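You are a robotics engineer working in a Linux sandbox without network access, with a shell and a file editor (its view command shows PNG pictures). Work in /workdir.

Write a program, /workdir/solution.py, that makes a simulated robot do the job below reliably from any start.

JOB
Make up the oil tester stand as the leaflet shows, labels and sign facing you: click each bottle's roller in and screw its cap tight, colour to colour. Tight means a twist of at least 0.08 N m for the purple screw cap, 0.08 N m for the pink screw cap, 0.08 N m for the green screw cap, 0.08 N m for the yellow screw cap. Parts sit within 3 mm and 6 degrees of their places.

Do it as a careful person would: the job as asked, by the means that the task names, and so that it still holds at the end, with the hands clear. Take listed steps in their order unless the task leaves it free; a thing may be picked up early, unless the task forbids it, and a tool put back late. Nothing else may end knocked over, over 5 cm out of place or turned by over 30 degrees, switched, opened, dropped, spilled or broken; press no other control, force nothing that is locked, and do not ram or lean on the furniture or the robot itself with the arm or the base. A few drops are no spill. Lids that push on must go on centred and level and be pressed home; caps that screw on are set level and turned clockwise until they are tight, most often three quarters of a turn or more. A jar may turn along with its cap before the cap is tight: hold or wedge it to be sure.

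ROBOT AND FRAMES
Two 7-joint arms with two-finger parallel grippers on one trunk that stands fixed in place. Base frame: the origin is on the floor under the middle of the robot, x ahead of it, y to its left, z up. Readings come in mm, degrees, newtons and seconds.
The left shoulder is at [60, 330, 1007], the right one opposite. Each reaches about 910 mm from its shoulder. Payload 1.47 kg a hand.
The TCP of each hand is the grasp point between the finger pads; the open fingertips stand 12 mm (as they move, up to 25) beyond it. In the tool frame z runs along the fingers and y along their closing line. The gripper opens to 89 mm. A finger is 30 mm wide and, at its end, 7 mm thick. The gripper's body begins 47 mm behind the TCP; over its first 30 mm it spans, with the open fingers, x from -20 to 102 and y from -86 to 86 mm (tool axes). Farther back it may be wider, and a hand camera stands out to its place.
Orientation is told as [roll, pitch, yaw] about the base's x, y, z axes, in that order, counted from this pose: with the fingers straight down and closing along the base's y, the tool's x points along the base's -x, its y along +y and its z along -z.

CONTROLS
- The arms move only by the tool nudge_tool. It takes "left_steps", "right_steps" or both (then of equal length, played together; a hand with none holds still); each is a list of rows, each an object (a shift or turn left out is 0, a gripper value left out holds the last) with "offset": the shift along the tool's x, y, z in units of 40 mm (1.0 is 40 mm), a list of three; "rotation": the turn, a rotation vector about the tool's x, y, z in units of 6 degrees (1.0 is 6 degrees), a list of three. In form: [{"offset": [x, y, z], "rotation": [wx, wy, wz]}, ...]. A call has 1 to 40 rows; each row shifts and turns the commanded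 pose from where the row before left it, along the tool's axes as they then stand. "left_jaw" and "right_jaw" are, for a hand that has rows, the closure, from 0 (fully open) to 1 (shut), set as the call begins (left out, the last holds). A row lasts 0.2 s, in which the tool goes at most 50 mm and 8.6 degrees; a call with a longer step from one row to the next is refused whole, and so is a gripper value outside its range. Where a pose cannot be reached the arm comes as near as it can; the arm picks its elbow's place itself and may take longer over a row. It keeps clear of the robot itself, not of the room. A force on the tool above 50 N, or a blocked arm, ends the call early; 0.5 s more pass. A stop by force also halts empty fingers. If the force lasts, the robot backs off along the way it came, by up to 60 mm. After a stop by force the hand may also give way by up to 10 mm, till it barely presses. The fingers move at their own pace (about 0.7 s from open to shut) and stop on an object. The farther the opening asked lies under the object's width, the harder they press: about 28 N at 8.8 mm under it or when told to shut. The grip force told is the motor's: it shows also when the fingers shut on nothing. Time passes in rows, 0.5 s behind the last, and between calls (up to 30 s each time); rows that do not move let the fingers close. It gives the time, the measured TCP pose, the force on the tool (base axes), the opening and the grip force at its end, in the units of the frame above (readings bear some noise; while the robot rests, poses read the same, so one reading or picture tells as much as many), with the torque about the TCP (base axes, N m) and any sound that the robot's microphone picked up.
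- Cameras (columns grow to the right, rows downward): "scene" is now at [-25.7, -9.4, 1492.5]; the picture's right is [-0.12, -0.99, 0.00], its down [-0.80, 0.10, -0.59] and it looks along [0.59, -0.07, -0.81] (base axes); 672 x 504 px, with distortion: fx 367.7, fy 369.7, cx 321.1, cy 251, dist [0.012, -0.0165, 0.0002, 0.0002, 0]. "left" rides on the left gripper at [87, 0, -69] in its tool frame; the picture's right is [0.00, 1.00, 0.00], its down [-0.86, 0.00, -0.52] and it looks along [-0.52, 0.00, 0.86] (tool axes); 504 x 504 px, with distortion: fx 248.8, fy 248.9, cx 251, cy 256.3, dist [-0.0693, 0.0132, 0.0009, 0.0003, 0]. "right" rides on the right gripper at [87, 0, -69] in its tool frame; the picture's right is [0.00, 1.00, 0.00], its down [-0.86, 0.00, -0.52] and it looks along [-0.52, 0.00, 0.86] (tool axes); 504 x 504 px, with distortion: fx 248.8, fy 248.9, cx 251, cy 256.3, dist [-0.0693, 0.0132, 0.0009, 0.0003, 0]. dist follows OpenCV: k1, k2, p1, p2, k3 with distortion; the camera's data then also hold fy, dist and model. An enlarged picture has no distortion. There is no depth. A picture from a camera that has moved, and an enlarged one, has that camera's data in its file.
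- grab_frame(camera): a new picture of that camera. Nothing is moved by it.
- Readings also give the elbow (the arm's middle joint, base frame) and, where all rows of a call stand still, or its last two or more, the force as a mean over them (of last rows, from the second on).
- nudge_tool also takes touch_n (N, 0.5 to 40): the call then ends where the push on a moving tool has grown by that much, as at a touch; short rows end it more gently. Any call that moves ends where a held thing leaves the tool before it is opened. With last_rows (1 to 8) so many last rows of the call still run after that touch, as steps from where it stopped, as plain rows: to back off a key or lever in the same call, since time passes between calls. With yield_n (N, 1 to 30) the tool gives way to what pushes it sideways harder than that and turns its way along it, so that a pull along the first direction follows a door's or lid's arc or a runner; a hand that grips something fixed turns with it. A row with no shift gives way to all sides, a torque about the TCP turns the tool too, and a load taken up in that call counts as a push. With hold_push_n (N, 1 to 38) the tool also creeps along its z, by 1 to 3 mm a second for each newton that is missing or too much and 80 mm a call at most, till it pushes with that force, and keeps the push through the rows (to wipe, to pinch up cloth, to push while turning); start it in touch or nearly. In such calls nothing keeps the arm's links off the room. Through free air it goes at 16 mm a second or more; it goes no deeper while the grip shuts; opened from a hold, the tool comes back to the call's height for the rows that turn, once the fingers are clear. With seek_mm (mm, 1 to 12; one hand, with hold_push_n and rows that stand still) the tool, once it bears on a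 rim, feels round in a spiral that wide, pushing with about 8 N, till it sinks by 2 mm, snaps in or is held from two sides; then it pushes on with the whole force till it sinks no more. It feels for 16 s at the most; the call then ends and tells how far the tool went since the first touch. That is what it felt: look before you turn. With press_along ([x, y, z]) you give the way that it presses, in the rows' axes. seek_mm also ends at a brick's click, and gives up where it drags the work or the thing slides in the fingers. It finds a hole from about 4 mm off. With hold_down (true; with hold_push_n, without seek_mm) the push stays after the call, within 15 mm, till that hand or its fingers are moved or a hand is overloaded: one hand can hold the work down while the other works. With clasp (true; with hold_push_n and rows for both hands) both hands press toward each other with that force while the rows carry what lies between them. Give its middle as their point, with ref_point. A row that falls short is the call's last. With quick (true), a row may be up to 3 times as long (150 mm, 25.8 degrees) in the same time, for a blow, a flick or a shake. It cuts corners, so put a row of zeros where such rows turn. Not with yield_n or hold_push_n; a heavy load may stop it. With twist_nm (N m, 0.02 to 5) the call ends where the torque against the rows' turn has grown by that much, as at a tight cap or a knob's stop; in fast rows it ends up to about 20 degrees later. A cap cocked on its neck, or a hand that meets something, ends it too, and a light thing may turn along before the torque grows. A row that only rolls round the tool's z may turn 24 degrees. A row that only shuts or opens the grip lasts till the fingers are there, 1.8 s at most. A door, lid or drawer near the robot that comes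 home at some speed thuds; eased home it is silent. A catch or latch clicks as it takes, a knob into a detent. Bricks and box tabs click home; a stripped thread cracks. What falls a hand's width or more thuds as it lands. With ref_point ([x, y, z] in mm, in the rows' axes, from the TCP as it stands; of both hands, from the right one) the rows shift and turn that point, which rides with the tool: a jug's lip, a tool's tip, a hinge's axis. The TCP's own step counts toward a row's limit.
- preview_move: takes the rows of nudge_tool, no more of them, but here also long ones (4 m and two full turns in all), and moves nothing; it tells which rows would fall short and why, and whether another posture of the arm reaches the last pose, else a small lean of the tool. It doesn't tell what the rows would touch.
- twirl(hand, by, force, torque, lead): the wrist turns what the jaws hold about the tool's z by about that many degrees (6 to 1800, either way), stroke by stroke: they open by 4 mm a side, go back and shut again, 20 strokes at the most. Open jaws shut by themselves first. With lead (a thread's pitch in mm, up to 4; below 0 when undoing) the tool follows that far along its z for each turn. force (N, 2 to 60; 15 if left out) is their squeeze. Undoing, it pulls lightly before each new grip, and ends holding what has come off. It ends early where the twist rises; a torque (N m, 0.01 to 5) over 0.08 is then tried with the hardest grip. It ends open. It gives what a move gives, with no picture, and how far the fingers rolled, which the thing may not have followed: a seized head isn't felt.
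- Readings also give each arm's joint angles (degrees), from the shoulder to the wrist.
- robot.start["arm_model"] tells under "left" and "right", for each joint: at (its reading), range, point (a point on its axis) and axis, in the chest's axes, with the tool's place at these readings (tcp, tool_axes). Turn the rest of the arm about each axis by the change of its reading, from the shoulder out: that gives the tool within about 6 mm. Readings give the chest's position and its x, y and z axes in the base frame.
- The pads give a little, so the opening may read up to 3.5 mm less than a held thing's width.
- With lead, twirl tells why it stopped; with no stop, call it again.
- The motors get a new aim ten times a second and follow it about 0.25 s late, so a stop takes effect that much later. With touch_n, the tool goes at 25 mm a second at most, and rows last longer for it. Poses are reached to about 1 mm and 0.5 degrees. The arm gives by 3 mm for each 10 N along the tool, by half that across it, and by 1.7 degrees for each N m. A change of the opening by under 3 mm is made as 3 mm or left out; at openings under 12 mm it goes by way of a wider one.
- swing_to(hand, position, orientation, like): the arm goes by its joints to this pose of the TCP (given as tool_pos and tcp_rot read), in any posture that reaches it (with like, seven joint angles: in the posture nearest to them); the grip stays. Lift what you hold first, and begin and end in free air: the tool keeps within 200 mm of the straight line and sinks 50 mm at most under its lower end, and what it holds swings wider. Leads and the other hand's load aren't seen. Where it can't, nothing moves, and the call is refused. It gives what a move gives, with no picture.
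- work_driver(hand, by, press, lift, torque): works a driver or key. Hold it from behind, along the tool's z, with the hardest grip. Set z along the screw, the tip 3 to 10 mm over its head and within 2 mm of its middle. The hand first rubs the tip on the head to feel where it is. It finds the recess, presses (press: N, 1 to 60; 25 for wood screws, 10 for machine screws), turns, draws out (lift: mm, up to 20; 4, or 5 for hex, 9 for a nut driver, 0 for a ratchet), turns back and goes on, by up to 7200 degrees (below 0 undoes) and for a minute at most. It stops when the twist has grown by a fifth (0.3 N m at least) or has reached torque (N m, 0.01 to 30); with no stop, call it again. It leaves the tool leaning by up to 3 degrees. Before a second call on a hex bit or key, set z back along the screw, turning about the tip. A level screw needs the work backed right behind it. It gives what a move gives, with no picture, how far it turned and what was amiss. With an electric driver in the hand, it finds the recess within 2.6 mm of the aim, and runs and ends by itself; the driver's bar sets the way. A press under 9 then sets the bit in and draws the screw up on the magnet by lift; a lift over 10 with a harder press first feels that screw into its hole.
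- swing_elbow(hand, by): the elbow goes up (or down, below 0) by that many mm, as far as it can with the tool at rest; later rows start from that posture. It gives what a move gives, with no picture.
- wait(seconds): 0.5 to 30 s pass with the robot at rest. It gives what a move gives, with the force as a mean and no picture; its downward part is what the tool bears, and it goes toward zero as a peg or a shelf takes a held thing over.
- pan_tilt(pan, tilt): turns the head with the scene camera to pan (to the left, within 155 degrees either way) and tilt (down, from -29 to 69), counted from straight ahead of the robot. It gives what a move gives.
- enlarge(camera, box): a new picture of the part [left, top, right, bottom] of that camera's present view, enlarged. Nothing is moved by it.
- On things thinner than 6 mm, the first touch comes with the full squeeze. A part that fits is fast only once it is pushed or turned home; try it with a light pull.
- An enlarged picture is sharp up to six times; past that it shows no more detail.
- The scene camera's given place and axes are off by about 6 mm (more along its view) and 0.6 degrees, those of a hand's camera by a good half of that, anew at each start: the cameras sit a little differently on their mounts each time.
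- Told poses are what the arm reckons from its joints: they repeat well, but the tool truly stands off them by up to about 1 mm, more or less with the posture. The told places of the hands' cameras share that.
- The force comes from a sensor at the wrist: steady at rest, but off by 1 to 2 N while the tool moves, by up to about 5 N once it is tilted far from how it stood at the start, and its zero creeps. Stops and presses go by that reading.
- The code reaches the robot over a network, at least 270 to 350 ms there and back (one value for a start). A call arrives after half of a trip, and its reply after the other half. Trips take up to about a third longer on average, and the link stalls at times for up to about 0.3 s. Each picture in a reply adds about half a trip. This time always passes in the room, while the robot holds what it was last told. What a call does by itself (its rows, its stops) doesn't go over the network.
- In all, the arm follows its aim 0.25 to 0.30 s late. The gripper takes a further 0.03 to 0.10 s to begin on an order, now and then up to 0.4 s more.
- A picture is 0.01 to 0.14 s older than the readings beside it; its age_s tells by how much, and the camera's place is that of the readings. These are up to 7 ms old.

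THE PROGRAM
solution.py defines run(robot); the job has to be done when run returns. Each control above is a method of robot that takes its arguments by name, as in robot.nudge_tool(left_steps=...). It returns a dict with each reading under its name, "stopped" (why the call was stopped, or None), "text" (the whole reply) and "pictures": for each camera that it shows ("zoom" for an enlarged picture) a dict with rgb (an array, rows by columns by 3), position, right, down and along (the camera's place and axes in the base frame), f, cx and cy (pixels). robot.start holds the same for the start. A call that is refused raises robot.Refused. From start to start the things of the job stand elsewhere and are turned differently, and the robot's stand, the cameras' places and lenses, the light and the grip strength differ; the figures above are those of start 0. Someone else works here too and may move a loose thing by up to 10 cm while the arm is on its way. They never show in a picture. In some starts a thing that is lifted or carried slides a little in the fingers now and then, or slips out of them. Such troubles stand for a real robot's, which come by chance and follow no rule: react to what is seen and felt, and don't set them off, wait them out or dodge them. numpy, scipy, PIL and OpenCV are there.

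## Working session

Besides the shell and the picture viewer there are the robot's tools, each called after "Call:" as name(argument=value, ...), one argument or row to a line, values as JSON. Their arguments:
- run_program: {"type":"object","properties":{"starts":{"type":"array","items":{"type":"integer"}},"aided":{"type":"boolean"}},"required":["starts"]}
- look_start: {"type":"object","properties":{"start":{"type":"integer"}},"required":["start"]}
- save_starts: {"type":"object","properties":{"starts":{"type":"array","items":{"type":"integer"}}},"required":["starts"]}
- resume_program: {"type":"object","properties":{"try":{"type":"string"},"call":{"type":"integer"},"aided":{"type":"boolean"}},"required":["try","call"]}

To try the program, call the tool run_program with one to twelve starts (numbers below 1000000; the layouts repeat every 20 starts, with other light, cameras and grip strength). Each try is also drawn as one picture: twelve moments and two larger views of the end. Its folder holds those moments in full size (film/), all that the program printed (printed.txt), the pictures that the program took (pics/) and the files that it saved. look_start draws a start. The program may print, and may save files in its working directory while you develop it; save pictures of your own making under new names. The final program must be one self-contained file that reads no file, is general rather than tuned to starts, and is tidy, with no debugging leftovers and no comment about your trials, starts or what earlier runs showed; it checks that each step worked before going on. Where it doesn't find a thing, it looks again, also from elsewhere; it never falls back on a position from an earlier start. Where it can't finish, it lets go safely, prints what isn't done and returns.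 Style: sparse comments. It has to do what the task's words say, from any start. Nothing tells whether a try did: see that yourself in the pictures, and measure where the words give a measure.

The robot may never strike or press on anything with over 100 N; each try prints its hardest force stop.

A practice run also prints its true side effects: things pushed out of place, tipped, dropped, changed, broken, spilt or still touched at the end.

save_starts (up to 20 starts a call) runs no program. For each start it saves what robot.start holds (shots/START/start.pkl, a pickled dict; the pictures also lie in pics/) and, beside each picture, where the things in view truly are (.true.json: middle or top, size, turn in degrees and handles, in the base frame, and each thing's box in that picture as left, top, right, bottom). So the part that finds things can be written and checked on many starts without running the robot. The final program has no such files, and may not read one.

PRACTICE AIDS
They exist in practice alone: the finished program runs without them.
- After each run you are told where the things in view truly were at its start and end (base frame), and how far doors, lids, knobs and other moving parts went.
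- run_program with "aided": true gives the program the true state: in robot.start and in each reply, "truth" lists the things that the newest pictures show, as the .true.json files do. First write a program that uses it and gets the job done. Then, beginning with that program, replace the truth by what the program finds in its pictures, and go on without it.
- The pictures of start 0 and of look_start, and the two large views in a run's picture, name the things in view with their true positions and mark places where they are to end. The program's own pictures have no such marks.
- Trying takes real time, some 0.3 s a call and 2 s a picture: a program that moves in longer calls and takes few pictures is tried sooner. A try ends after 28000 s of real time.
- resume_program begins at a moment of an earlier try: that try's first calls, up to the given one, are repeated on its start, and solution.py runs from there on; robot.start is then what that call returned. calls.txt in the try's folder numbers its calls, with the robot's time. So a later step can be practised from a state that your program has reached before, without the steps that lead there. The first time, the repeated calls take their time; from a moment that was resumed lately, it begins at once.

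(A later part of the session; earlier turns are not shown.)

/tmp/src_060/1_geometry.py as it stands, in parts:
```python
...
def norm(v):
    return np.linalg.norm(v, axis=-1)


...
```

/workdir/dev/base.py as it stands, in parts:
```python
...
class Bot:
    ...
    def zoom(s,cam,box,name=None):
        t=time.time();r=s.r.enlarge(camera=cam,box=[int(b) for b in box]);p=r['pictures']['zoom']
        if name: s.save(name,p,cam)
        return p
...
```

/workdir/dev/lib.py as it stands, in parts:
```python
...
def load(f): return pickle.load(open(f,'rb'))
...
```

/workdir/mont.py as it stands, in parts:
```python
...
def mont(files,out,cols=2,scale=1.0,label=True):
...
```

Call:
run_program(
  starts=[144,145,146,147,148,149,150,151,152,153,154,155],
)

```text
start 144: the program ran to its end; ended at 1454 s after 663 calls; force stops 0; side effects: none; picture: runs/060_start144/film.png
truly, at the start (base frame, mm): calm blend bottle middle [732.0, -200.0, 787.0], turned -76.0 degrees; love blend bottle middle [735.0, -275.0, 787.0], turned -112.0 degrees; luck blend bottle middle [732.0, 220.0, 787.0], turned -99.0 degrees; joy blend bottle middle [735.0, 295.0, 787.0], turned -63.0 degrees; oil sign middle [809.0, 255.0, 813.0], turned -90.0 degrees; scent strip holder middle [802.0, -235.0, 788.0], turned 0.0 degrees; purple roller middle [602.0, 225.0, 764.0], turned 0.0 degrees; purple screw cap middle [665.0, -270.0, 766.0], turned 0.0 degrees; pink roller middle [602.0, -260.0, 764.0], turned 0.0 degrees; pink screw cap middle [665.0, 220.0, 766.0], turned 0.0 degrees; green roller middle [602.0, -205.0, 764.0], turned 0.0 degrees; green screw cap middle [665.0, 290.0, 766.0], turned 0.0 degrees; yellow roller middle [602.0, 280.0, 764.0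], turned 0.0 degrees; yellow screw cap middle [665.0, -200.0, 766.0], turned 0.0 degrees; oil work board middle [702.0, 10.0, 753.0], turned -90.0 degrees; tester stand middle [737.0, 10.0, 764.0], turned -90.0 degrees
truly, at the end (base frame, mm): calm blend bottle middle [720.0, 125.0, 797.0], turned -93.0 degrees; love blend bottle middle [720.0, 67.0, 797.0], turned -92.0 degrees; luck blend bottle middle [720.0, 9.0, 797.0], turned -92.0 degrees; joy blend bottle middle [719.0, -49.0, 797.0], turned -92.0 degrees; oil sign middle [776.0, 38.0, 825.0], turned -90.0 degrees; scent strip holder middle [733.0, -108.0, 804.0], turned 74.0 degrees; purple roller middle [720.0, 125.0, 839.0], turned -20.0 degrees; purple screw cap middle [720.0, 125.0, 839.0], turned 77.0 degrees; pink roller middle [720.0, 67.0, 839.0], turned 29.0 degrees; pink screw cap middle [720.0, 67.0, 839.0], turned 36.0 degrees; green roller middle [720.0, 9.0, 839.0], turned 25.0 degrees; green screw cap middle [720.0, 9.0, 839.0], turned 32.0 degrees; yellow roller middle [719.0, -49.0, 839.0], turned -31.0 degrees; yellow screw cap middle [719.0, -49.0, 839.0], turned 81.0 degrees; moon t-shirt middle [785.0, 531.0, 775.0], its own corners (two of the hem, then the upper outer ends) [[810.0, 471.0, 741.0], [763.0, 522.0, 741.0], [797.0, 635.0, 742.0], [825.0, 555.0, 741.0]], the middle of its top edge [806.0, 547.0, 817.0], 17% lying open; oil work board middle [702.0, 10.0, 753.0], turned -90.0 degrees

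start 145: the program ran to its end; ended at 1495 s after 693 calls; force stops 0; side effects: none; picture: runs/060_start145/film.png
truly, at the start (base frame, mm): calm blend bottle middle [732.0, -200.0, 787.0], turned -76.0 degrees; love blend bottle middle [735.0, -275.0, 787.0], turned -112.0 degrees; luck blend bottle middle [732.0, 220.0, 787.0], turned -99.0 degrees; joy blend bottle middle [735.0, 295.0, 787.0], turned -63.0 degrees; oil sign middle [809.0, 255.0, 813.0], turned -90.0 degrees; scent strip holder middle [802.0, -235.0, 788.0], turned 0.0 degrees; purple roller middle [602.0, 225.0, 764.0], turned 0.0 degrees; purple screw cap middle [665.0, -270.0, 766.0], turned 0.0 degrees; pink roller middle [602.0, -260.0, 764.0], turned 0.0 degrees; pink screw cap middle [665.0, 220.0, 766.0], turned 0.0 degrees; green roller middle [602.0, -205.0, 764.0], turned 0.0 degrees; green screw cap middle [665.0, 290.0, 766.0], turned 0.0 degrees; yellow roller middle [602.0, 280.0, 764.0], turned 0.0 degrees; yellow screw cap middle [665.0, -200.0, 766.0], turned 0.0 degrees; door middle [0.0, -672.0, 999.0], turned to 0.0 degrees (shut 0.0, open 100.0)
truly, at the end (base frame, mm): calm blend bottle middle [719.0, 125.0, 797.0], turned -92.0 degrees; love blend bottle middle [719.0, 67.0, 797.0], turned -92.0 degrees; luck blend bottle middle [719.0, 9.0, 797.0], turned -93.0 degrees; joy blend bottle middle [719.0, -49.0, 797.0], turned -93.0 degrees; oil sign middle [776.0, 37.0, 825.0], turned -90.0 degrees; scent strip holder middle [733.0, -108.0, 804.0], turned 74.0 degrees; purple roller middle [719.0, 125.0, 839.0], turned -20.0 degrees; purple screw cap middle [719.0, 125.0, 839.0], turned 77.0 degrees; pink roller middle [719.0, 67.0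, 839.0], turned 29.0 degrees; pink screw cap middle [719.0, 67.0, 839.0], turned 36.0 degrees; green roller middle [719.0, 9.0, 839.0], turned 25.0 degrees; green screw cap middle [719.0, 9.0, 839.0], turned 32.0 degrees; yellow roller middle [719.0, -49.0, 839.0], turned -7.0 degrees; yellow screw cap middle [719.0, -49.0, 839.0], turned 80.0 degrees; moon t-shirt middle [785.0, 531.0, 775.0], its own corners (two of the hem, then the upper outer ends) [[810.0, 471.0, 741.0], [763.0, 522.0, 741.0], [797.0, 635.0, 742.0], [825.0, 555.0, 741.0]], the middle of its top edge [806.0, 547.0, 817.0], 17% lying open; oil work board middle [702.0, 10.0, 753.0], turned -90.0 degrees
truly, parts that move: door turns from 0 (shut) to 100 (open) degrees: 0 at the start, 0 to 0 on the way, 0 at the end

start 146: the program ran to its end; ended at 1531 s after 702 calls; force stops 0; side effects: none; picture: runs/060_start146/film.png
truly, at the start (base frame, mm): calm blend bottle middle [732.0, -200.0, 787.0], turned -76.0 degrees; love blend bottle middle [735.0, -275.0, 787.0], turned -112.0 degrees; luck blend bottle middle [732.0, 220.0, 787.0], turned -99.0 degrees; joy blend bottle middle [735.0, 295.0, 787.0], turned -63.0 degrees; oil sign middle [809.0, 255.0, 813.0], turned -90.0 degrees; scent strip holder middle [802.0, -235.0, 788.0], turned 0.0 degrees; purple roller middle [602.0, 225.0, 764.0], turned 0.0 degrees; purple screw cap middle [665.0, -270.0, 766.0], turned 0.0 degrees; pink roller middle [602.0, -260.0, 764.0], turned 0.0 degrees; pink screw cap middle [665.0, 220.0, 766.0], turned 0.0 degrees; green roller middle [602.0, -205.0, 764.0], turned 0.0 degrees; green screw cap middle [665.0, 290.0, 766.0], turned 0.0 degrees; yellow roller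 middle [602.0, 280.0, 764.0], turned 0.0 degrees; yellow screw cap middle [665.0, -200.0, 766.0], turned 0.0 degrees
truly, at the end (base frame, mm): calm blend bottle middle [717.0, 125.0, 797.0], turned -92.0 degrees; love blend bottle middle [718.0, 67.0, 797.0], turned -92.0 degrees; luck blend bottle middle [718.0, 9.0, 797.0], turned -92.0 degrees; joy blend bottle middle [718.0, -49.0, 797.0], turned -92.0 degrees; oil sign middle [774.0, 39.0, 825.0], turned -90.0 degrees; scent strip holder middle [730.0, -108.0, 804.0], turned 131.0 degrees; purple roller middle [717.0, 125.0, 839.0], turned -20.0 degrees; purple screw cap middle [717.0, 125.0, 839.0], turned 78.0 degrees; pink roller middle [718.0, 67.0, 839.0], turned 28.0 degrees; pink screw cap middle [718.0, 67.0, 839.0], turned 36.0 degrees; green roller middle [718.0, 9.0, 839.0], turned 25.0 degrees; green screw cap middle [718.0, 9.0, 839.0], turned 31.0 degrees; yellow roller middle [718.0, -49.0, 839.0], turned -32.0 degrees; yellow screw cap middle [718.0, -49.0, 839.0], turned 81.0 degrees; moon t-shirt middle [785.0, 531.0, 775.0], its own corners (two of the hem, then the upper outer ends) [[810.0, 471.0, 741.0], [763.0, 522.0, 741.0], [797.0, 635.0, 742.0], [825.0, 555.0, 741.0]], the middle of its top edge [806.0, 547.0, 817.0], 17% lying open; oil work board middle [702.0, 10.0, 753.0], turned -90.0 degrees

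start 147: the program ran to its end; ended at 1513 s after 697 calls; force stops 0; side effects: none; picture: runs/060_start147/film.png
truly, at the start (base frame, mm): calm blend bottle middle [732.0, -200.0, 787.0], turned -76.0 degrees; love blend bottle middle [735.0, -275.0, 787.0], turned -112.0 degrees; luck blend bottle middle [732.0, 220.0, 787.0], turned -99.0 degrees; joy blend bottle middle [735.0, 295.0, 787.0], turned -63.0 degrees; oil sign middle [809.0, 255.0, 813.0], turned -90.0 degrees; scent strip holder middle [802.0, -235.0, 788.0], turned 0.0 degrees; purple roller middle [602.0, 225.0, 764.0], turned 0.0 degrees; purple screw cap middle [665.0, -270.0, 766.0], turned 0.0 degrees; pink roller middle [602.0, -260.0, 764.0], turned 0.0 degrees; pink screw cap middle [665.0, 220.0, 766.0], turned 0.0 degrees; green roller middle [602.0, -205.0, 764.0], turned 0.0 degrees; green screw cap middle [665.0, 290.0, 766.0], turned 0.0 degrees; yellow roller middle [602.0, 280.0, 764.0], turned 0.0 degrees; yellow screw cap middle [665.0, -200.0, 766.0], turned 0.0 degrees; door middle [0.0, -672.0, 999.0], turned to 0.0 degrees (shut 0.0, open 100.0)
truly, at the end (base frame, mm): calm blend bottle middle [719.0, 125.0, 797.0], turned -92.0 degrees; love blend bottle middle [719.0, 67.0, 797.0], turned -92.0 degrees; luck blend bottle middle [719.0, 9.0, 797.0], turned -92.0 degrees; joy blend bottle middle [719.0, -49.0, 797.0], turned -92.0 degrees; oil sign middle [775.0, 37.0, 825.0], turned -90.0 degrees; scent strip holder middle [733.0, -107.0, 804.0], turned 74.0 degrees; purple roller middle [719.0, 125.0, 839.0], turned -20.0 degrees; purple screw cap middle [719.0, 125.0, 839.0], turned 76.0 degrees; pink roller middle [719.0, 67.0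, 839.0], turned 29.0 degrees; pink screw cap middle [719.0, 67.0, 839.0], turned 36.0 degrees; green roller middle [719.0, 9.0, 839.0], turned 26.0 degrees; green screw cap middle [719.0, 9.0, 839.0], turned 32.0 degrees; yellow roller middle [719.0, -49.0, 839.0], turned -31.0 degrees; yellow screw cap middle [719.0, -49.0, 839.0], turned 81.0 degrees; moon t-shirt middle [785.0, 531.0, 775.0], its own corners (two of the hem, then the upper outer ends) [[810.0, 471.0, 741.0], [763.0, 522.0, 741.0], [797.0, 635.0, 742.0], [825.0, 555.0, 741.0]], the middle of its top edge [806.0, 547.0, 817.0], 17% lying open; oil work board middle [701.0, 10.0, 753.0], turned -90.0 degrees
truly, parts that move: door turns from 0 (shut) to 100 (open) degrees: 0 at the start, 0 to 0 on the way, 0 at the end

start 148: the program ran to its end; ended at 1568 s after 738 calls; force stops 0; side effects: none; picture: runs/060_start148/film.png
truly, at the start (base frame, mm): calm blend bottle middle [732.0, -200.0, 787.0], turned -76.0 degrees; love blend bottle middle [735.0, -275.0, 787.0], turned -112.0 degrees; luck blend bottle middle [732.0, 220.0, 787.0], turned -99.0 degrees; joy blend bottle middle [735.0, 295.0, 787.0], turned -63.0 degrees; oil sign middle [809.0, 255.0, 813.0], turned -90.0 degrees; scent strip holder middle [802.0, -235.0, 788.0], turned 0.0 degrees; purple roller middle [602.0, 225.0, 764.0], turned 0.0 degrees; purple screw cap middle [665.0, -270.0, 766.0], turned 0.0 degrees; pink roller middle [602.0, -260.0, 764.0], turned 0.0 degrees; pink screw cap middle [665.0, 220.0, 766.0], turned 0.0 degrees; green roller middle [602.0, -205.0, 764.0], turned 0.0 degrees; green screw cap middle [665.0, 290.0, 766.0], turned 0.0 degrees; yellow roller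 middle [602.0, 280.0, 764.0], turned 0.0 degrees; yellow screw cap middle [665.0, -200.0, 766.0], turned 0.0 degrees; door middle [0.0, -672.0, 999.0], turned to 0.0 degrees (shut 0.0, open 100.0)
truly, at the end (base frame, mm): calm blend bottle middle [721.0, 125.0, 797.0], turned -93.0 degrees; love blend bottle middle [720.0, 67.0, 797.0], turned -93.0 degrees; luck blend bottle middle [720.0, 9.0, 797.0], turned -93.0 degrees; joy blend bottle middle [720.0, -49.0, 797.0], turned -92.0 degrees; oil sign middle [780.0, 38.0, 825.0], turned -90.0 degrees; scent strip holder middle [734.0, -109.0, 804.0], turned 75.0 degrees; purple roller middle [721.0, 125.0, 839.0], turned -20.0 degrees; purple screw cap middle [721.0, 125.0, 839.0], turned 77.0 degrees; pink roller middle [720.0, 67.0, 839.0], turned 29.0 degrees; pink screw cap middle [720.0, 67.0, 839.0], turned 35.0 degrees; green roller middle [720.0, 9.0, 839.0], turned 25.0 degrees; green screw cap middle [720.0, 9.0, 839.0], turned 31.0 degrees; yellow roller middle [720.0, -49.0, 839.0], turned -6.0 degrees; yellow screw cap middle [720.0, -49.0, 839.0], turned 81.0 degrees; moon t-shirt middle [785.0, 531.0, 775.0], its own corners (two of the hem, then the upper outer ends) [[810.0, 471.0, 741.0], [763.0, 522.0, 741.0], [797.0, 635.0, 742.0], [825.0, 555.0, 741.0]], the middle of its top edge [806.0, 547.0, 817.0], 17% lying open; oil work board middle [702.0, 10.0, 753.0], turned -90.0 degrees
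truly, parts that move: door turns from 0 (shut) to 100 (open) degrees: 0 at the start, 0 to 0 on the way, 0 at the end

start 149: the program ran to its end; ended at 1475 s after 671 calls; force stops 0; side effects: none; picture: runs/060_start149/film.png
truly, at the start (base frame, mm): calm blend bottle middle [732.0, -200.0, 787.0], turned -76.0 degrees; love blend bottle middle [735.0, -275.0, 787.0], turned -112.0 degrees; luck blend bottle middle [732.0, 220.0, 787.0], turned -99.0 degrees; joy blend bottle middle [735.0, 295.0, 787.0], turned -63.0 degrees; oil sign middle [809.0, 255.0, 813.0], turned -90.0 degrees; scent strip holder middle [802.0, -235.0, 788.0], turned 0.0 degrees; purple roller middle [602.0, 225.0, 764.0], turned 0.0 degrees; purple screw cap middle [665.0, -270.0, 766.0], turned 0.0 degrees; pink roller middle [602.0, -260.0, 764.0], turned 0.0 degrees; pink screw cap middle [665.0, 220.0, 766.0], turned 0.0 degrees; green roller middle [602.0, -205.0, 764.0], turned 0.0 degrees; green screw cap middle [665.0, 290.0, 766.0], turned 0.0 degrees; yellow roller middle [602.0, 280.0, 764.0], turned 0.0 degrees; yellow screw cap middle [665.0, -200.0, 766.0], turned 0.0 degrees; door middle [0.0, -672.0, 999.0], turned to 0.0 degrees (shut 0.0, open 100.0)
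truly, at the end (base frame, mm): calm blend bottle middle [720.0, 125.0, 797.0], turned -92.0 degrees; love blend bottle middle [720.0, 67.0, 797.0], turned -92.0 degrees; luck blend bottle middle [719.0, 9.0, 797.0], turned -93.0 degrees; joy blend bottle middle [719.0, -49.0, 797.0], turned -92.0 degrees; oil sign middle [776.0, 37.0, 825.0], turned -90.0 degrees; scent strip holder middle [733.0, -108.0, 804.0], turned 75.0 degrees; purple roller middle [720.0, 125.0, 839.0], turned -20.0 degrees; purple screw cap middle [720.0, 125.0, 839.0], turned 76.0 degrees; pink screw cap middle [720.0, 67.0, 839.0], turned 37.0 degrees; green screw cap middle [719.0, 9.0, 839.0], turned 32.0 degrees; yellow roller middle [719.0, -49.0, 839.0], turned -32.0 degrees; yellow screw cap middle [719.0, -49.0, 839.0], turned 81.0 degrees; moon t-shirt middle [785.0, 531.0, 775.0], its own corners (two of the hem, then the upper outer ends) [[810.0, 471.0, 741.0], [763.0, 522.0, 741.0], [797.0, 635.0, 742.0], [825.0, 555.0, 741.0]], the middle of its top edge [806.0, 547.0, 817.0], 17% lying open; oil work board middle [702.0, 10.0, 753.0], turned -90.0 degrees; tester stand middle [737.0, 10.0, 764.0], turned -90.0 degrees
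truly, parts that move: door turns from 0 (shut) to 100 (open) degrees: 0 at the start, 0 to 0 on the way, 0 at the end

start 150: the program ran to its end; ended at 1563 s after 724 calls; force stops 0; side effects: none; picture: runs/060_start150/film.png
truly, at the start (base frame, mm): calm blend bottle middle [732.0, -200.0, 787.0], turned -76.0 degrees; love blend bottle middle [735.0, -275.0, 787.0], turned -112.0 degrees; luck blend bottle middle [732.0, 220.0, 787.0], turned -99.0 degrees; joy blend bottle middle [735.0, 295.0, 787.0], turned -63.0 degrees; oil sign middle [809.0, 255.0, 813.0], turned -90.0 degrees; scent strip holder middle [802.0, -235.0, 788.0], turned 0.0 degrees; purple roller middle [602.0, 225.0, 764.0], turned 0.0 degrees; purple screw cap middle [665.0, -270.0, 766.0], turned 0.0 degrees; pink roller middle [602.0, -260.0, 764.0], turned 0.0 degrees; pink screw cap middle [665.0, 220.0, 766.0], turned 0.0 degrees; green roller middle [602.0, -205.0, 764.0], turned 0.0 degrees; green screw cap middle [665.0, 290.0, 766.0], turned 0.0 degrees; yellow roller middle [602.0, 280.0, 764.0], turned 0.0 degrees; yellow screw cap middle [665.0, -200.0, 766.0], turned 0.0 degrees; door middle [0.0, -672.0, 999.0], turned to 0.0 degrees (shut 0.0, open 100.0); oil work board middle [702.0, 10.0, 753.0], turned -90.0 degrees
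truly, at the end (base frame, mm): calm blend bottle middle [719.0, 125.0, 797.0], turned -93.0 degrees; love blend bottle middle [719.0, 67.0, 797.0], turned -92.0 degrees; luck blend bottle middle [719.0, 9.0, 797.0], turned -93.0 degrees; joy blend bottle middle [719.0, -49.0, 797.0], turned -93.0 degrees; oil sign middle [775.0, 38.0, 825.0], turned -90.0 degrees; scent strip holder middle [731.0, -107.0, 804.0], turned 75.0 degrees; purple roller middle [719.0, 125.0, 839.0], turned -20.0 degrees; purple screw cap middle [719.0, 125.0, 839.0], turned 77.0 degrees; pink screw cap middle [719.0, 67.0, 839.0], turned 22.0 degrees; green screw cap middle [719.0, 9.0, 839.0], turned 31.0 degrees; yellow roller middle [719.0, -49.0, 839.0], turned -32.0 degrees; yellow screw cap middle [719.0, -49.0, 839.0], turned 80.0 degrees; moon t-shirt middle [785.0, 531.0, 775.0], its own corners (two of the hem, then the upper outer ends) [[810.0, 471.0, 741.0], [763.0, 522.0, 741.0], [797.0, 635.0, 742.0], [825.0, 555.0, 741.0]], the middle of its top edge [806.0, 547.0, 817.0], 17% lying open; oil work board middle [702.0, 10.0, 753.0], turned -90.0 degrees; tester stand middle [737.0, 10.0, 764.0], turned -90.0 degrees
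truly, parts that move: door turns from 0 (shut) to 100 (open) degrees: 0 at the start, 0 to 0 on the way, 0 at the end

start 151: the program ran to its end; ended at 1496 s after 698 calls; force stops 0; side effects: none; picture: runs/060_start151/film.png
truly, at the start (base frame, mm): calm blend bottle middle [732.0, -200.0, 787.0], turned -76.0 degrees; love blend bottle middle [735.0, -275.0, 787.0], turned -112.0 degrees; luck blend bottle middle [732.0, 220.0, 787.0], turned -99.0 degrees; joy blend bottle middle [735.0, 295.0, 787.0], turned -63.0 degrees; oil sign middle [809.0, 255.0, 813.0], turned -90.0 degrees; scent strip holder middle [802.0, -235.0, 788.0], turned 0.0 degrees; purple roller middle [602.0, 225.0, 764.0], turned 0.0 degrees; purple screw cap middle [665.0, -270.0, 766.0], turned 0.0 degrees; pink roller middle [602.0, -260.0, 764.0], turned 0.0 degrees; pink screw cap middle [665.0, 220.0, 766.0], turned 0.0 degrees; green roller middle [602.0, -205.0, 764.0], turned 0.0 degrees; green screw cap middle [665.0, 290.0, 766.0], turned 0.0 degrees; yellow roller middle [602.0, 280.0, 764.0], turned 0.0 degrees; yellow screw cap middle [665.0, -200.0, 766.0], turned 0.0 degrees; oil work board middle [702.0, 10.0, 753.0], turned -90.0 degrees; tester stand middle [737.0, 10.0, 764.0], turned -90.0 degrees
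truly, at the end (base frame, mm): calm blend bottle middle [720.0, 124.0, 797.0], turned -93.0 degrees; love blend bottle middle [719.0, 66.0, 797.0], turned -92.0 degrees; luck blend bottle middle [719.0, 8.0, 797.0], turned -92.0 degrees; joy blend bottle middle [719.0, -50.0, 797.0], turned -93.0 degrees; oil sign middle [776.0, 37.0, 825.0], turned -90.0 degrees; scent strip holder middle [733.0, -110.0, 804.0], turned 75.0 degrees; purple roller middle [720.0, 124.0, 839.0], turned -20.0 degrees; purple screw cap middle [720.0, 124.0, 839.0], turned 78.0 degrees; pink roller middle [719.0, 66.0, 839.0], turned 29.0 degrees; pink screw cap middle [719.0, 66.0, 839.0], turned 36.0 degrees; green roller middle [719.0, 8.0, 839.0], turned 25.0 degrees; green screw cap middle [719.0, 8.0, 839.0], turned 32.0 degrees; yellow roller middle [719.0, -50.0, 839.0], turned -32.0 degrees; yellow screw cap middle [719.0, -50.0, 839.0], turned 81.0 degrees; moon t-shirt middle [785.0, 531.0, 775.0], its own corners (two of the hem, then the upper outer ends) [[810.0, 471.0, 741.0], [763.0, 522.0, 741.0], [797.0, 635.0, 742.0], [825.0, 555.0, 741.0]], the middle of its top edge [806.0, 547.0, 817.0], 17% lying open; oil work board middle [702.0, 10.0, 753.0], turned -90.0 degrees

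start 152: the program ran to its end; ended at 1520 s after 701 calls; force stops 0; side effects: none; picture: runs/060_start152/film.png
truly, at the start (base frame, mm): calm blend bottle middle [732.0, -200.0, 787.0], turned -76.0 degrees; love blend bottle middle [735.0, -275.0, 787.0], turned -112.0 degrees; luck blend bottle middle [732.0, 220.0, 787.0], turned -99.0 degrees; joy blend bottle middle [735.0, 295.0, 787.0], turned -63.0 degrees; oil sign middle [809.0, 255.0, 813.0], turned -90.0 degrees; scent strip holder middle [802.0, -235.0, 788.0], turned 0.0 degrees; purple roller middle [602.0, 225.0, 764.0], turned 0.0 degrees; purple screw cap middle [665.0, -270.0, 766.0], turned 0.0 degrees; pink roller middle [602.0, -260.0, 764.0], turned 0.0 degrees; pink screw cap middle [665.0, 220.0, 766.0], turned 0.0 degrees; green roller middle [602.0, -205.0, 764.0], turned 0.0 degrees; green screw cap middle [665.0, 290.0, 766.0], turned 0.0 degrees; yellow roller middle [602.0, 280.0, 764.0], turned 0.0 degrees; yellow screw cap middle [665.0, -200.0, 766.0], turned 0.0 degrees; moon t-shirt middle [785.0, 531.0, 775.0], its own corners (two of the hem, then the upper outer ends) [[810.0, 471.0, 741.0], [763.0, 522.0, 741.0], [797.0, 635.0, 742.0], [825.0, 555.0, 741.0]], the middle of its top edge [806.0, 547.0, 817.0], 17% lying open; oil work board middle [702.0, 10.0, 753.0], turned -90.0 degrees
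truly, at the end (base frame, mm): calm blend bottle middle [720.0, 124.0, 797.0], turned -92.0 degrees; love blend bottle middle [720.0, 67.0, 797.0], turned -92.0 degrees; luck blend bottle middle [720.0, 9.0, 797.0], turned -92.0 degrees; joy blend bottle middle [720.0, -50.0, 797.0], turned -92.0 degrees; oil sign middle [778.0, 37.0, 825.0], turned -90.0 degrees; scent strip holder middle [734.0, -109.0, 804.0], turned 75.0 degrees; purple roller middle [720.0, 124.0, 839.0], turned -20.0 degrees; purple screw cap middle [720.0, 124.0, 839.0], turned 78.0 degrees; pink screw cap middle [720.0, 67.0, 839.0], turned 36.0 degrees; green screw cap middle [720.0, 9.0, 839.0], turned 32.0 degrees; yellow roller middle [720.0, -50.0, 839.0], turned -32.0 degrees; yellow screw cap middle [720.0, -50.0, 839.0], turned 81.0 degrees; moon t-shirt middle [785.0, 531.0, 775.0], its own corners (two of the hem, then the upper outer ends) [[810.0, 471.0, 741.0], [763.0, 522.0, 741.0], [797.0, 635.0, 742.0], [825.0, 555.0, 741.0]], the middle of its top edge [806.0, 547.0, 817.0], 17% lying open; oil work board middle [702.0, 10.0, 753.0], turned -90.0 degrees; tester stand middle [738.0, 9.0, 764.0], turned -90.0 degrees

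start 153: the program ran to its end; ended at 1631 s after 739 calls; force stops 0; side effects: none; picture: runs/060_start153/film.png
truly, at the start (base frame, mm): calm blend bottle middle [732.0, -200.0, 787.0], turned -76.0 degrees; love blend bottle middle [735.0, -275.0, 787.0], turned -112.0 degrees; luck blend bottle middle [732.0, 220.0, 787.0], turned -99.0 degrees; joy blend bottle middle [735.0, 295.0, 787.0], turned -63.0 degrees; oil sign middle [809.0, 255.0, 813.0], turned -90.0 degrees; scent strip holder middle [802.0, -235.0, 788.0], turned 0.0 degrees; purple roller middle [602.0, 225.0, 764.0], turned 0.0 degrees; purple screw cap middle [665.0, -270.0, 766.0], turned 0.0 degrees; pink roller middle [602.0, -260.0, 764.0], turned 0.0 degrees; pink screw cap middle [665.0, 220.0, 766.0], turned 0.0 degrees; green roller middle [602.0, -205.0, 764.0], turned 0.0 degrees; green screw cap middle [665.0, 290.0, 766.0], turned 0.0 degrees; yellow roller middle [602.0, 280.0, 764.0], turned 0.0 degrees; yellow screw cap middle [665.0, -200.0, 766.0], turned 0.0 degrees; door middle [0.0, -672.0, 999.0], turned to 0.0 degrees (shut 0.0, open 100.0)
truly, at the end (base frame, mm): calm blend bottle middle [720.0, 124.0, 797.0], turned -92.0 degrees; love blend bottle middle [720.0, 66.0, 797.0], turned -92.0 degrees; luck blend bottle middle [720.0, 8.0, 797.0], turned -93.0 degrees; joy blend bottle middle [719.0, -50.0, 797.0], turned -92.0 degrees; oil sign middle [776.0, 37.0, 825.0], turned -90.0 degrees; scent strip holder middle [732.0, -110.0, 804.0], turned 75.0 degrees; purple roller middle [720.0, 124.0, 839.0], turned -5.0 degrees; purple screw cap middle [720.0, 124.0, 839.0], turned 79.0 degrees; pink roller middle [720.0, 66.0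, 839.0], turned 28.0 degrees; pink screw cap middle [720.0, 66.0, 839.0], turned 36.0 degrees; green roller middle [720.0, 8.0, 839.0], turned 24.0 degrees; green screw cap middle [720.0, 8.0, 839.0], turned 31.0 degrees; yellow roller middle [719.0, -50.0, 839.0], turned -32.0 degrees; yellow screw cap middle [719.0, -50.0, 839.0], turned 81.0 degrees; moon t-shirt middle [785.0, 531.0, 775.0], its own corners (two of the hem, then the upper outer ends) [[810.0, 471.0, 741.0], [763.0, 522.0, 741.0], [797.0, 635.0, 742.0], [825.0, 555.0, 741.0]], the middle of its top edge [806.0, 547.0, 817.0], 17% lying open; oil work board middle [702.0, 10.0, 753.0], turned -90.0 degrees
truly, parts that move: door turns from 0 (shut) to 100 (open) degrees: 0 at the start, 0 to 0 on the way, 0 at the end

start 154: the program ran to its end; ended at 1416 s after 655 calls; force stops 0; side effects: none; picture: runs/060_start154/film.png
truly, at the start (base frame, mm): calm blend bottle middle [732.0, -200.0, 787.0], turned -76.0 degrees; love blend bottle middle [735.0, -275.0, 787.0], turned -112.0 degrees; luck blend bottle middle [732.0, 220.0, 787.0], turned -99.0 degrees; joy blend bottle middle [735.0, 295.0, 787.0], turned -63.0 degrees; oil sign middle [809.0, 255.0, 813.0], turned -90.0 degrees; scent strip holder middle [802.0, -235.0, 788.0], turned 0.0 degrees; purple roller middle [602.0, 225.0, 764.0], turned 0.0 degrees; purple screw cap middle [665.0, -270.0, 766.0], turned 0.0 degrees; pink roller middle [602.0, -260.0, 764.0], turned 0.0 degrees; pink screw cap middle [665.0, 220.0, 766.0], turned 0.0 degrees; green roller middle [602.0, -205.0, 764.0], turned 0.0 degrees; green screw cap middle [665.0, 290.0, 766.0], turned 0.0 degrees; yellow roller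 middle [602.0, 280.0, 764.0], turned 0.0 degrees; yellow screw cap middle [665.0, -200.0, 766.0], turned 0.0 degrees; door middle [0.0, -672.0, 999.0], turned to 0.0 degrees (shut 0.0, open 100.0)
truly, at the end (base frame, mm): calm blend bottle middle [718.0, 125.0, 797.0], turned -92.0 degrees; love blend bottle middle [718.0, 67.0, 797.0], turned -92.0 degrees; luck blend bottle middle [718.0, 9.0, 797.0], turned -92.0 degrees; joy blend bottle middle [718.0, -49.0, 797.0], turned -92.0 degrees; oil sign middle [774.0, 37.0, 825.0], turned -90.0 degrees; scent strip holder middle [731.0, -107.0, 804.0], turned 75.0 degrees; purple roller middle [718.0, 125.0, 839.0], turned -20.0 degrees; purple screw cap middle [718.0, 125.0, 839.0], turned 77.0 degrees; pink roller middle [718.0, 67.0, 839.0], turned 28.0 degrees; pink screw cap middle [718.0, 67.0, 839.0], turned 36.0 degrees; green roller middle [718.0, 9.0, 839.0], turned 26.0 degrees; green screw cap middle [718.0, 9.0, 839.0], turned 32.0 degrees; yellow roller middle [718.0, -49.0, 839.0], turned -33.0 degrees; yellow screw cap middle [718.0, -49.0, 839.0], turned 81.0 degrees; moon t-shirt middle [785.0, 531.0, 775.0], its own corners (two of the hem, then the upper outer ends) [[810.0, 471.0, 741.0], [763.0, 522.0, 741.0], [797.0, 635.0, 742.0], [825.0, 555.0, 741.0]], the middle of its top edge [806.0, 547.0, 817.0], 17% lying open; oil work board middle [701.0, 10.0, 753.0], turned -90.0 degrees
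truly, parts that move: door turns from 0 (shut) to 100 (open) degrees: 0 at the start, 0 to 0 on the way, 0 at the end

start 155: the program ran to its end; ended at 1475 s after 669 calls; force stops 0; side effects: none; picture: runs/060_start155/film.png
truly, at the start (base frame, mm): calm blend bottle middle [732.0, -200.0, 787.0], turned -76.0 degrees; love blend bottle middle [735.0, -275.0, 787.0], turned -112.0 degrees; luck blend bottle middle [732.0, 220.0, 787.0], turned -99.0 degrees; joy blend bottle middle [735.0, 295.0, 787.0], turned -63.0 degrees; oil sign middle [809.0, 255.0, 813.0], turned -90.0 degrees; scent strip holder middle [802.0, -235.0, 788.0], turned 0.0 degrees; purple roller middle [602.0, 225.0, 764.0], turned 0.0 degrees; purple screw cap middle [665.0, -270.0, 766.0], turned 0.0 degrees; pink roller middle [602.0, -260.0, 764.0], turned 0.0 degrees; pink screw cap middle [665.0, 220.0, 766.0], turned 0.0 degrees; green roller middle [602.0, -205.0, 764.0], turned 0.0 degrees; green screw cap middle [665.0, 290.0, 766.0], turned 0.0 degrees; yellow roller middle [602.0, 280.0, 764.0], turned 0.0 degrees; yellow screw cap middle [665.0, -200.0, 766.0], turned 0.0 degrees; oil work board middle [702.0, 10.0, 753.0], turned -90.0 degrees; tester stand middle [737.0, 10.0, 764.0], turned -90.0 degrees
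truly, at the end (base frame, mm): calm blend bottle middle [717.0, 125.0, 797.0], turned -92.0 degrees; love blend bottle middle [718.0, 67.0, 797.0], turned -92.0 degrees; luck blend bottle middle [718.0, 9.0, 797.0], turned -92.0 degrees; joy blend bottle middle [718.0, -49.0, 797.0], turned -92.0 degrees; oil sign middle [774.0, 39.0, 825.0], turned -90.0 degrees; scent strip holder middle [731.0, -106.0, 804.0], turned 75.0 degrees; purple roller middle [717.0, 125.0, 839.0], turned -19.0 degrees; purple screw cap middle [717.0, 125.0, 839.0], turned 82.0 degrees; pink roller middle [718.0, 67.0, 839.0], turned 29.0 degrees; pink screw cap middle [718.0, 67.0, 839.0], turned 36.0 degrees; green roller middle [718.0, 9.0, 839.0], turned 25.0 degrees; green screw cap middle [718.0, 9.0, 839.0], turned 32.0 degrees; yellow roller middle [718.0, -49.0, 839.0], turned -32.0 degrees; yellow screw cap middle [718.0, -49.0, 839.0], turned 81.0 degrees; moon t-shirt middle [785.0, 531.0, 775.0], its own corners (two of the hem, then the upper outer ends) [[810.0, 471.0, 741.0], [763.0, 522.0, 741.0], [797.0, 635.0, 742.0], [825.0, 555.0, 741.0]], the middle of its top edge [806.0, 547.0, 817.0], 17% lying open; oil work board middle [701.0, 10.0, 753.0], turned -90.0 degrees
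```

```bash
cd /workdir; for s in $(seq 144 155); do echo "$s printed: [$(cat runs/060_start$s/printed.txt)]"; done; ls runs/060_start153 runs/060_start153/film; head -30 runs/060_start153/calls.txt; cat mont.py
```

```text
144 printed: []
145 printed: []
146 printed: []
147 printed: []
148 printed: []
149 printed: []
150 printed: []
151 printed: []
152 printed: []
153 printed: []
154 printed: []
155 printed: []
runs/060_start153:
calls.txt
film
film.png
pics
printed.txt
solution.py

runs/060_start153/film:
00_0s.png
01_55s.png
02_100s.png
03_167s.png
04_260s.png
05_403s.png
06_556s.png
07_775s.png
08_956s.png
09_1184s.png
10_1383s.png
11_1631s.png
1 1.3 s nudge_tool
2 3.8 s nudge_tool
3 7.6 s swing_to
4 12.0 s swing_to
5 13.4 s pan_tilt
6 13.8 s enlarge
7 17.9 s nudge_tool
8 19.6 s nudge_tool
9 19.9 s enlarge
10 20.4 s enlarge
11 22.7 s nudge_tool
12 23.0 s enlarge
13 23.5 s enlarge
14 26.6 s nudge_tool
15 26.9 s enlarge
16 30.2 s nudge_tool
17 31.3 s swing_to
18 34.4 s nudge_tool
19 34.8 s enlarge
20 37.8 s nudge_tool
21 38.1 s enlarge
22 44.7 s nudge_tool
23 46.0 s swing_to
24 49.9 s nudge_tool
25 51.6 s nudge_tool
26 52.0 s enlarge
27 52.5 s enlarge
28 54.7 s nudge_tool
29 55.0 s enlarge
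30 55.5 s enlarge
import sys,cv2,numpy as np
def mont(files,out,cols=2,scale=1.0,label=True):
    ims=[cv2.imread(f) if isinstance(f,str) else f for f in files]
    h=max(i.shape[0] for i in ims); w=max(i.shape[1] for i in ims)
    rows=(len(ims)+cols-1)//cols
    M=np.zeros((rows*h,cols*w,3),np.uint8)
    for k,i in enumerate(ims):
        i=i.copy()
        if label and isinstance(files[k],str): cv2.putText(i,files[k].split('/')[-1][:-4],(4,14),0,0.45,(0,255,255),1)
        M[(k//cols)*h:(k//cols)*h+i.shape[0],(k%cols)*w:(k%cols)*w+i.shape[1]]=i
    if scale!=1: M=cv2.resize(M,None,fx=scale,fy=scale,interpolation=cv2.INTER_AREA if scale<1 else cv2.INTER_CUBIC)
    cv2.imwrite(out,M)
if __name__=='__main__':
    mont(sys.argv[4:],sys.argv[1],int(sys.argv[2]),float(sys.argv[3]))
```

View /workdir/runs/060_start153/film.png

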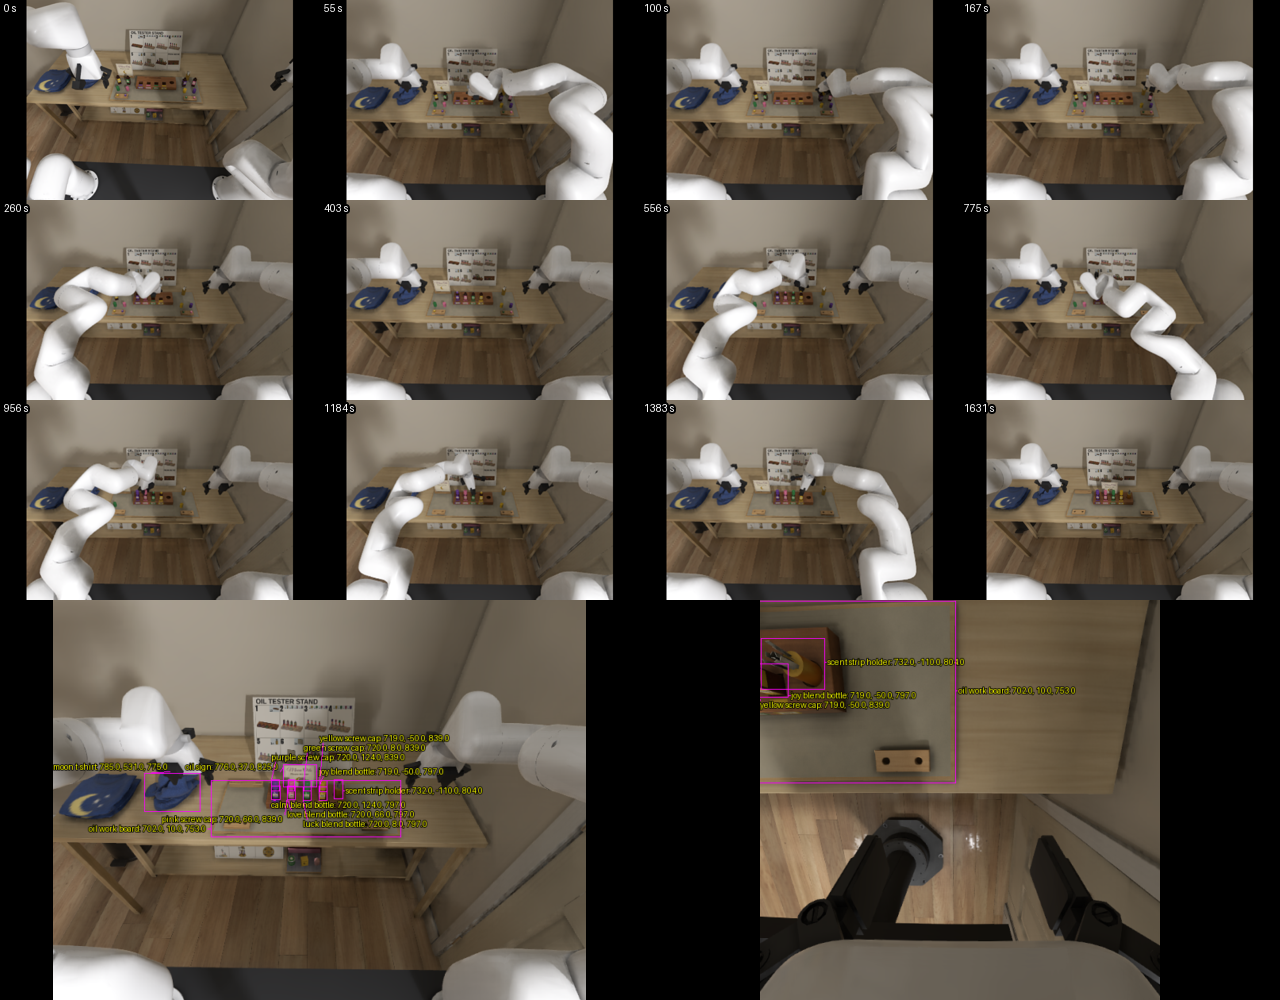

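```bash
cd /workdir; ls runs/060_start153/pics | head -5; ls runs/060_start153/pics | tail -8; for s in $(seq 144 155); do echo $s $(ls runs/060_start$s/pics/*zoom*.png | wc -l) $(grep -c enlarge runs/060_start$s/calls.txt) $(grep -c swing_to runs/060_start$s/calls.txt); done
python3 - <<'E'
import glob,cv2,numpy as np
from mont import mont
ims=[]
for s in range(144,156):
    f=sorted(glob.glob(f'runs/060_start{s}/pics/*zoom*.png'))[-1]
    i=cv2.resize(cv2.imread(f),(330,330),interpolation=cv2.INTER_AREA)
    cv2.putText(i,str(s),(4,18),0,0.6,(0,255,255),2); ims.append(i)
mont(ims,'/tmp/last060.png',4)
E
```

```text
000_left.json
000_left.png
000_right.json
000_right.png
000_scene.json
764_zoom.json
764_zoom.png
775_zoom.json
775_zoom.png
787_zoom.json
787_zoom.png
800_zoom.json
800_zoom.png
144 107 107 21
145 110 110 21
146 112 112 22
147 111 111 21
148 116 116 21
149 108 108 21
150 116 116 22
151 111 111 22
152 110 110 21
153 113 113 22
154 107 107 21
155 108 108 21
```

View /tmp/last060.png

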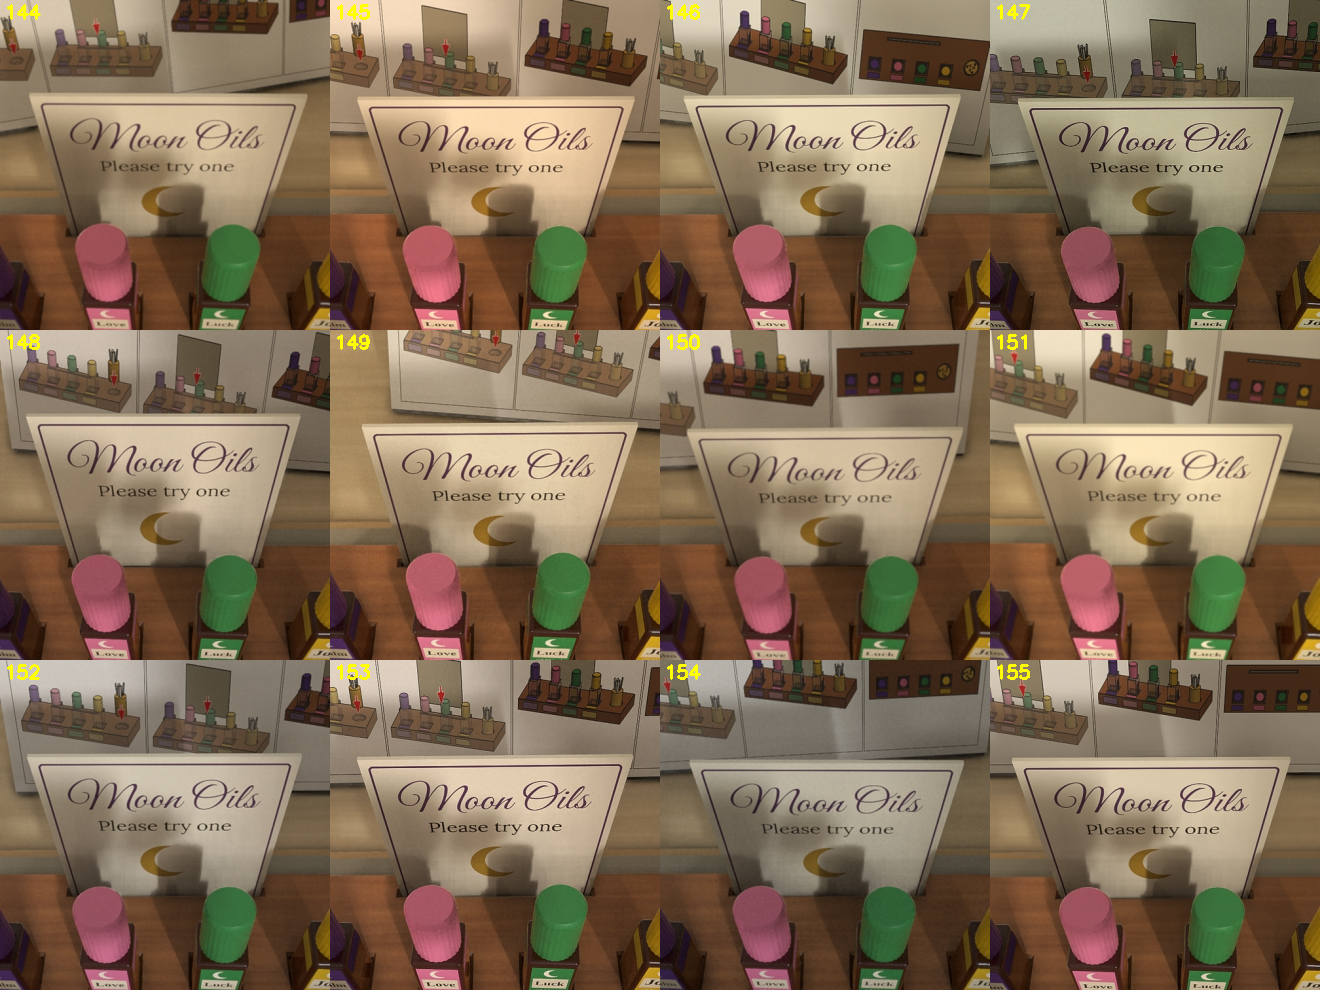

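```bash
cd /workdir; cat runs/060_start153/pics/800_zoom.json | head -30; python3 - <<'E'
import glob,json,difflib,numpy as np
def seq(s):
    out=[]
    for f in sorted(glob.glob(f'runs/060_start{s}/pics/*zoom.json'),key=lambda f:int(f.split('/')[-1].split('_')[0])):
        j=json.load(open(f)); out.append((int(f.split('/')[-1].split('_')[0]),np.array(j['position']),np.array(j['along'])))
    return out
base=seq(154)
def align(a,b):
    n,m=len(a),len(b); D=np.zeros((n+1,m+1)); D[:,0]=np.arange(n+1); D[0]=np.arange(m+1)
    c=lambda i,j: 0 if np.linalg.norm(a[i][1]-b[j][1])<25 and a[i][2]@b[j][2]>0.97 else 1.5
    for i in range(n):
        for j in range(m): D[i+1,j+1]=min(D[i,j]+c(i,j),D[i,j+1]+1,D[i+1,j]+1)
    i,j,ex=n,m,[]
    while i and j:
        if D[i,j]==D[i-1,j-1]+c(i-1,j-1):
            if c(i-1,j-1): ex.append(('~',j-1))
            i-=1;j-=1
        elif D[i,j]==D[i,j-1]+1: ex.append(('+',j-1)); j-=1
        else: i-=1
    return ex[::-1]
for s in range(144,156):
    b=seq(s); print(s,[(t,k,b[k][0]) for t,k in align(base,b)])
E
```

```text
{"position": [608.8, 37.1, 1031.3], "right": [-0.0035, -1.0, 0.0024], "down": [-0.8749, 0.0019, -0.4842], "along": [0.4842, -0.0038, -0.8749], "f": 724.1, "cx": 255.0, "cy": 420.3, "age_s": 0.043}144 []
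145 [('+', 94, 606), ('+', 101, 689), ('+', 107, 727)]
146 [('+', 37, 164), ('+', 46, 208), ('+', 100, 685), ('+', 101, 687), ('+', 102, 689)]
147 [('+', 29, 121), ('+', 30, 129), ('+', 31, 137), ('+', 32, 143)]
148 [('+', 21, 87), ('+', 30, 133), ('+', 31, 141), ('+', 32, 149), ('+', 33, 157), ('+', 34, 165), ('+', 51, 245), ('+', 112, 761), ('+', 113, 773)]
149 [('+', 105, 708)]
150 [('+', 21, 83), ('+', 22, 91), ('+', 23, 99), ('+', 24, 107), ('+', 25, 113), ('+', 75, 366), ('+', 86, 489), ('+', 87, 491), ('+', 88, 493)]
151 [('+', 74, 347), ('+', 75, 349), ('+', 76, 351), ('+', 108, 732)]
152 [('+', 94, 605), ('+', 106, 727), ('+', 107, 739)]
153 [('+', 74, 356), ('+', 75, 358), ('+', 76, 361), ('+', 79, 377), ('+', 80, 385), ('+', 110, 775)]
154 []
155 [('+', 21, 85)]
```

```bash
cd /workdir; python3 - <<'E'
import glob,cv2,numpy as np
from mont import mont
def files(s): return sorted(glob.glob(f'runs/060_start{s}/pics/*zoom.png'),key=lambda f:int(f.split('/')[-1].split('_')[0]))
def tile(s,k):
    f=files(s)[k]; i=cv2.resize(cv2.imread(f),(220,220),interpolation=cv2.INTER_AREA)
    cv2.putText(i,f"{s}:{f.split('/')[-1].split('_')[0]}",(4,16),0,0.5,(0,255,255),1); return i
rows=[(146,range(35,42)),(146,range(43,50)),(146,range(97,104)),(147,range(26,33)),(148,range(27,34)),(150,range(19,26))]
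mont([tile(s,k) for s,r in rows for k in r],'/tmp/exA.png',7)
rows=[(150,range(83,90)),(151,range(71,78)),(153,range(71,78)),(153,range(77,84)),(145,[92,93,94,99,100,101,102]),(148,[19,20,21,49,50,51,52])]
mont([tile(s,k) for s,r in rows for k in r],'/tmp/exB.png',7)
E
```

```text
(no output)
```

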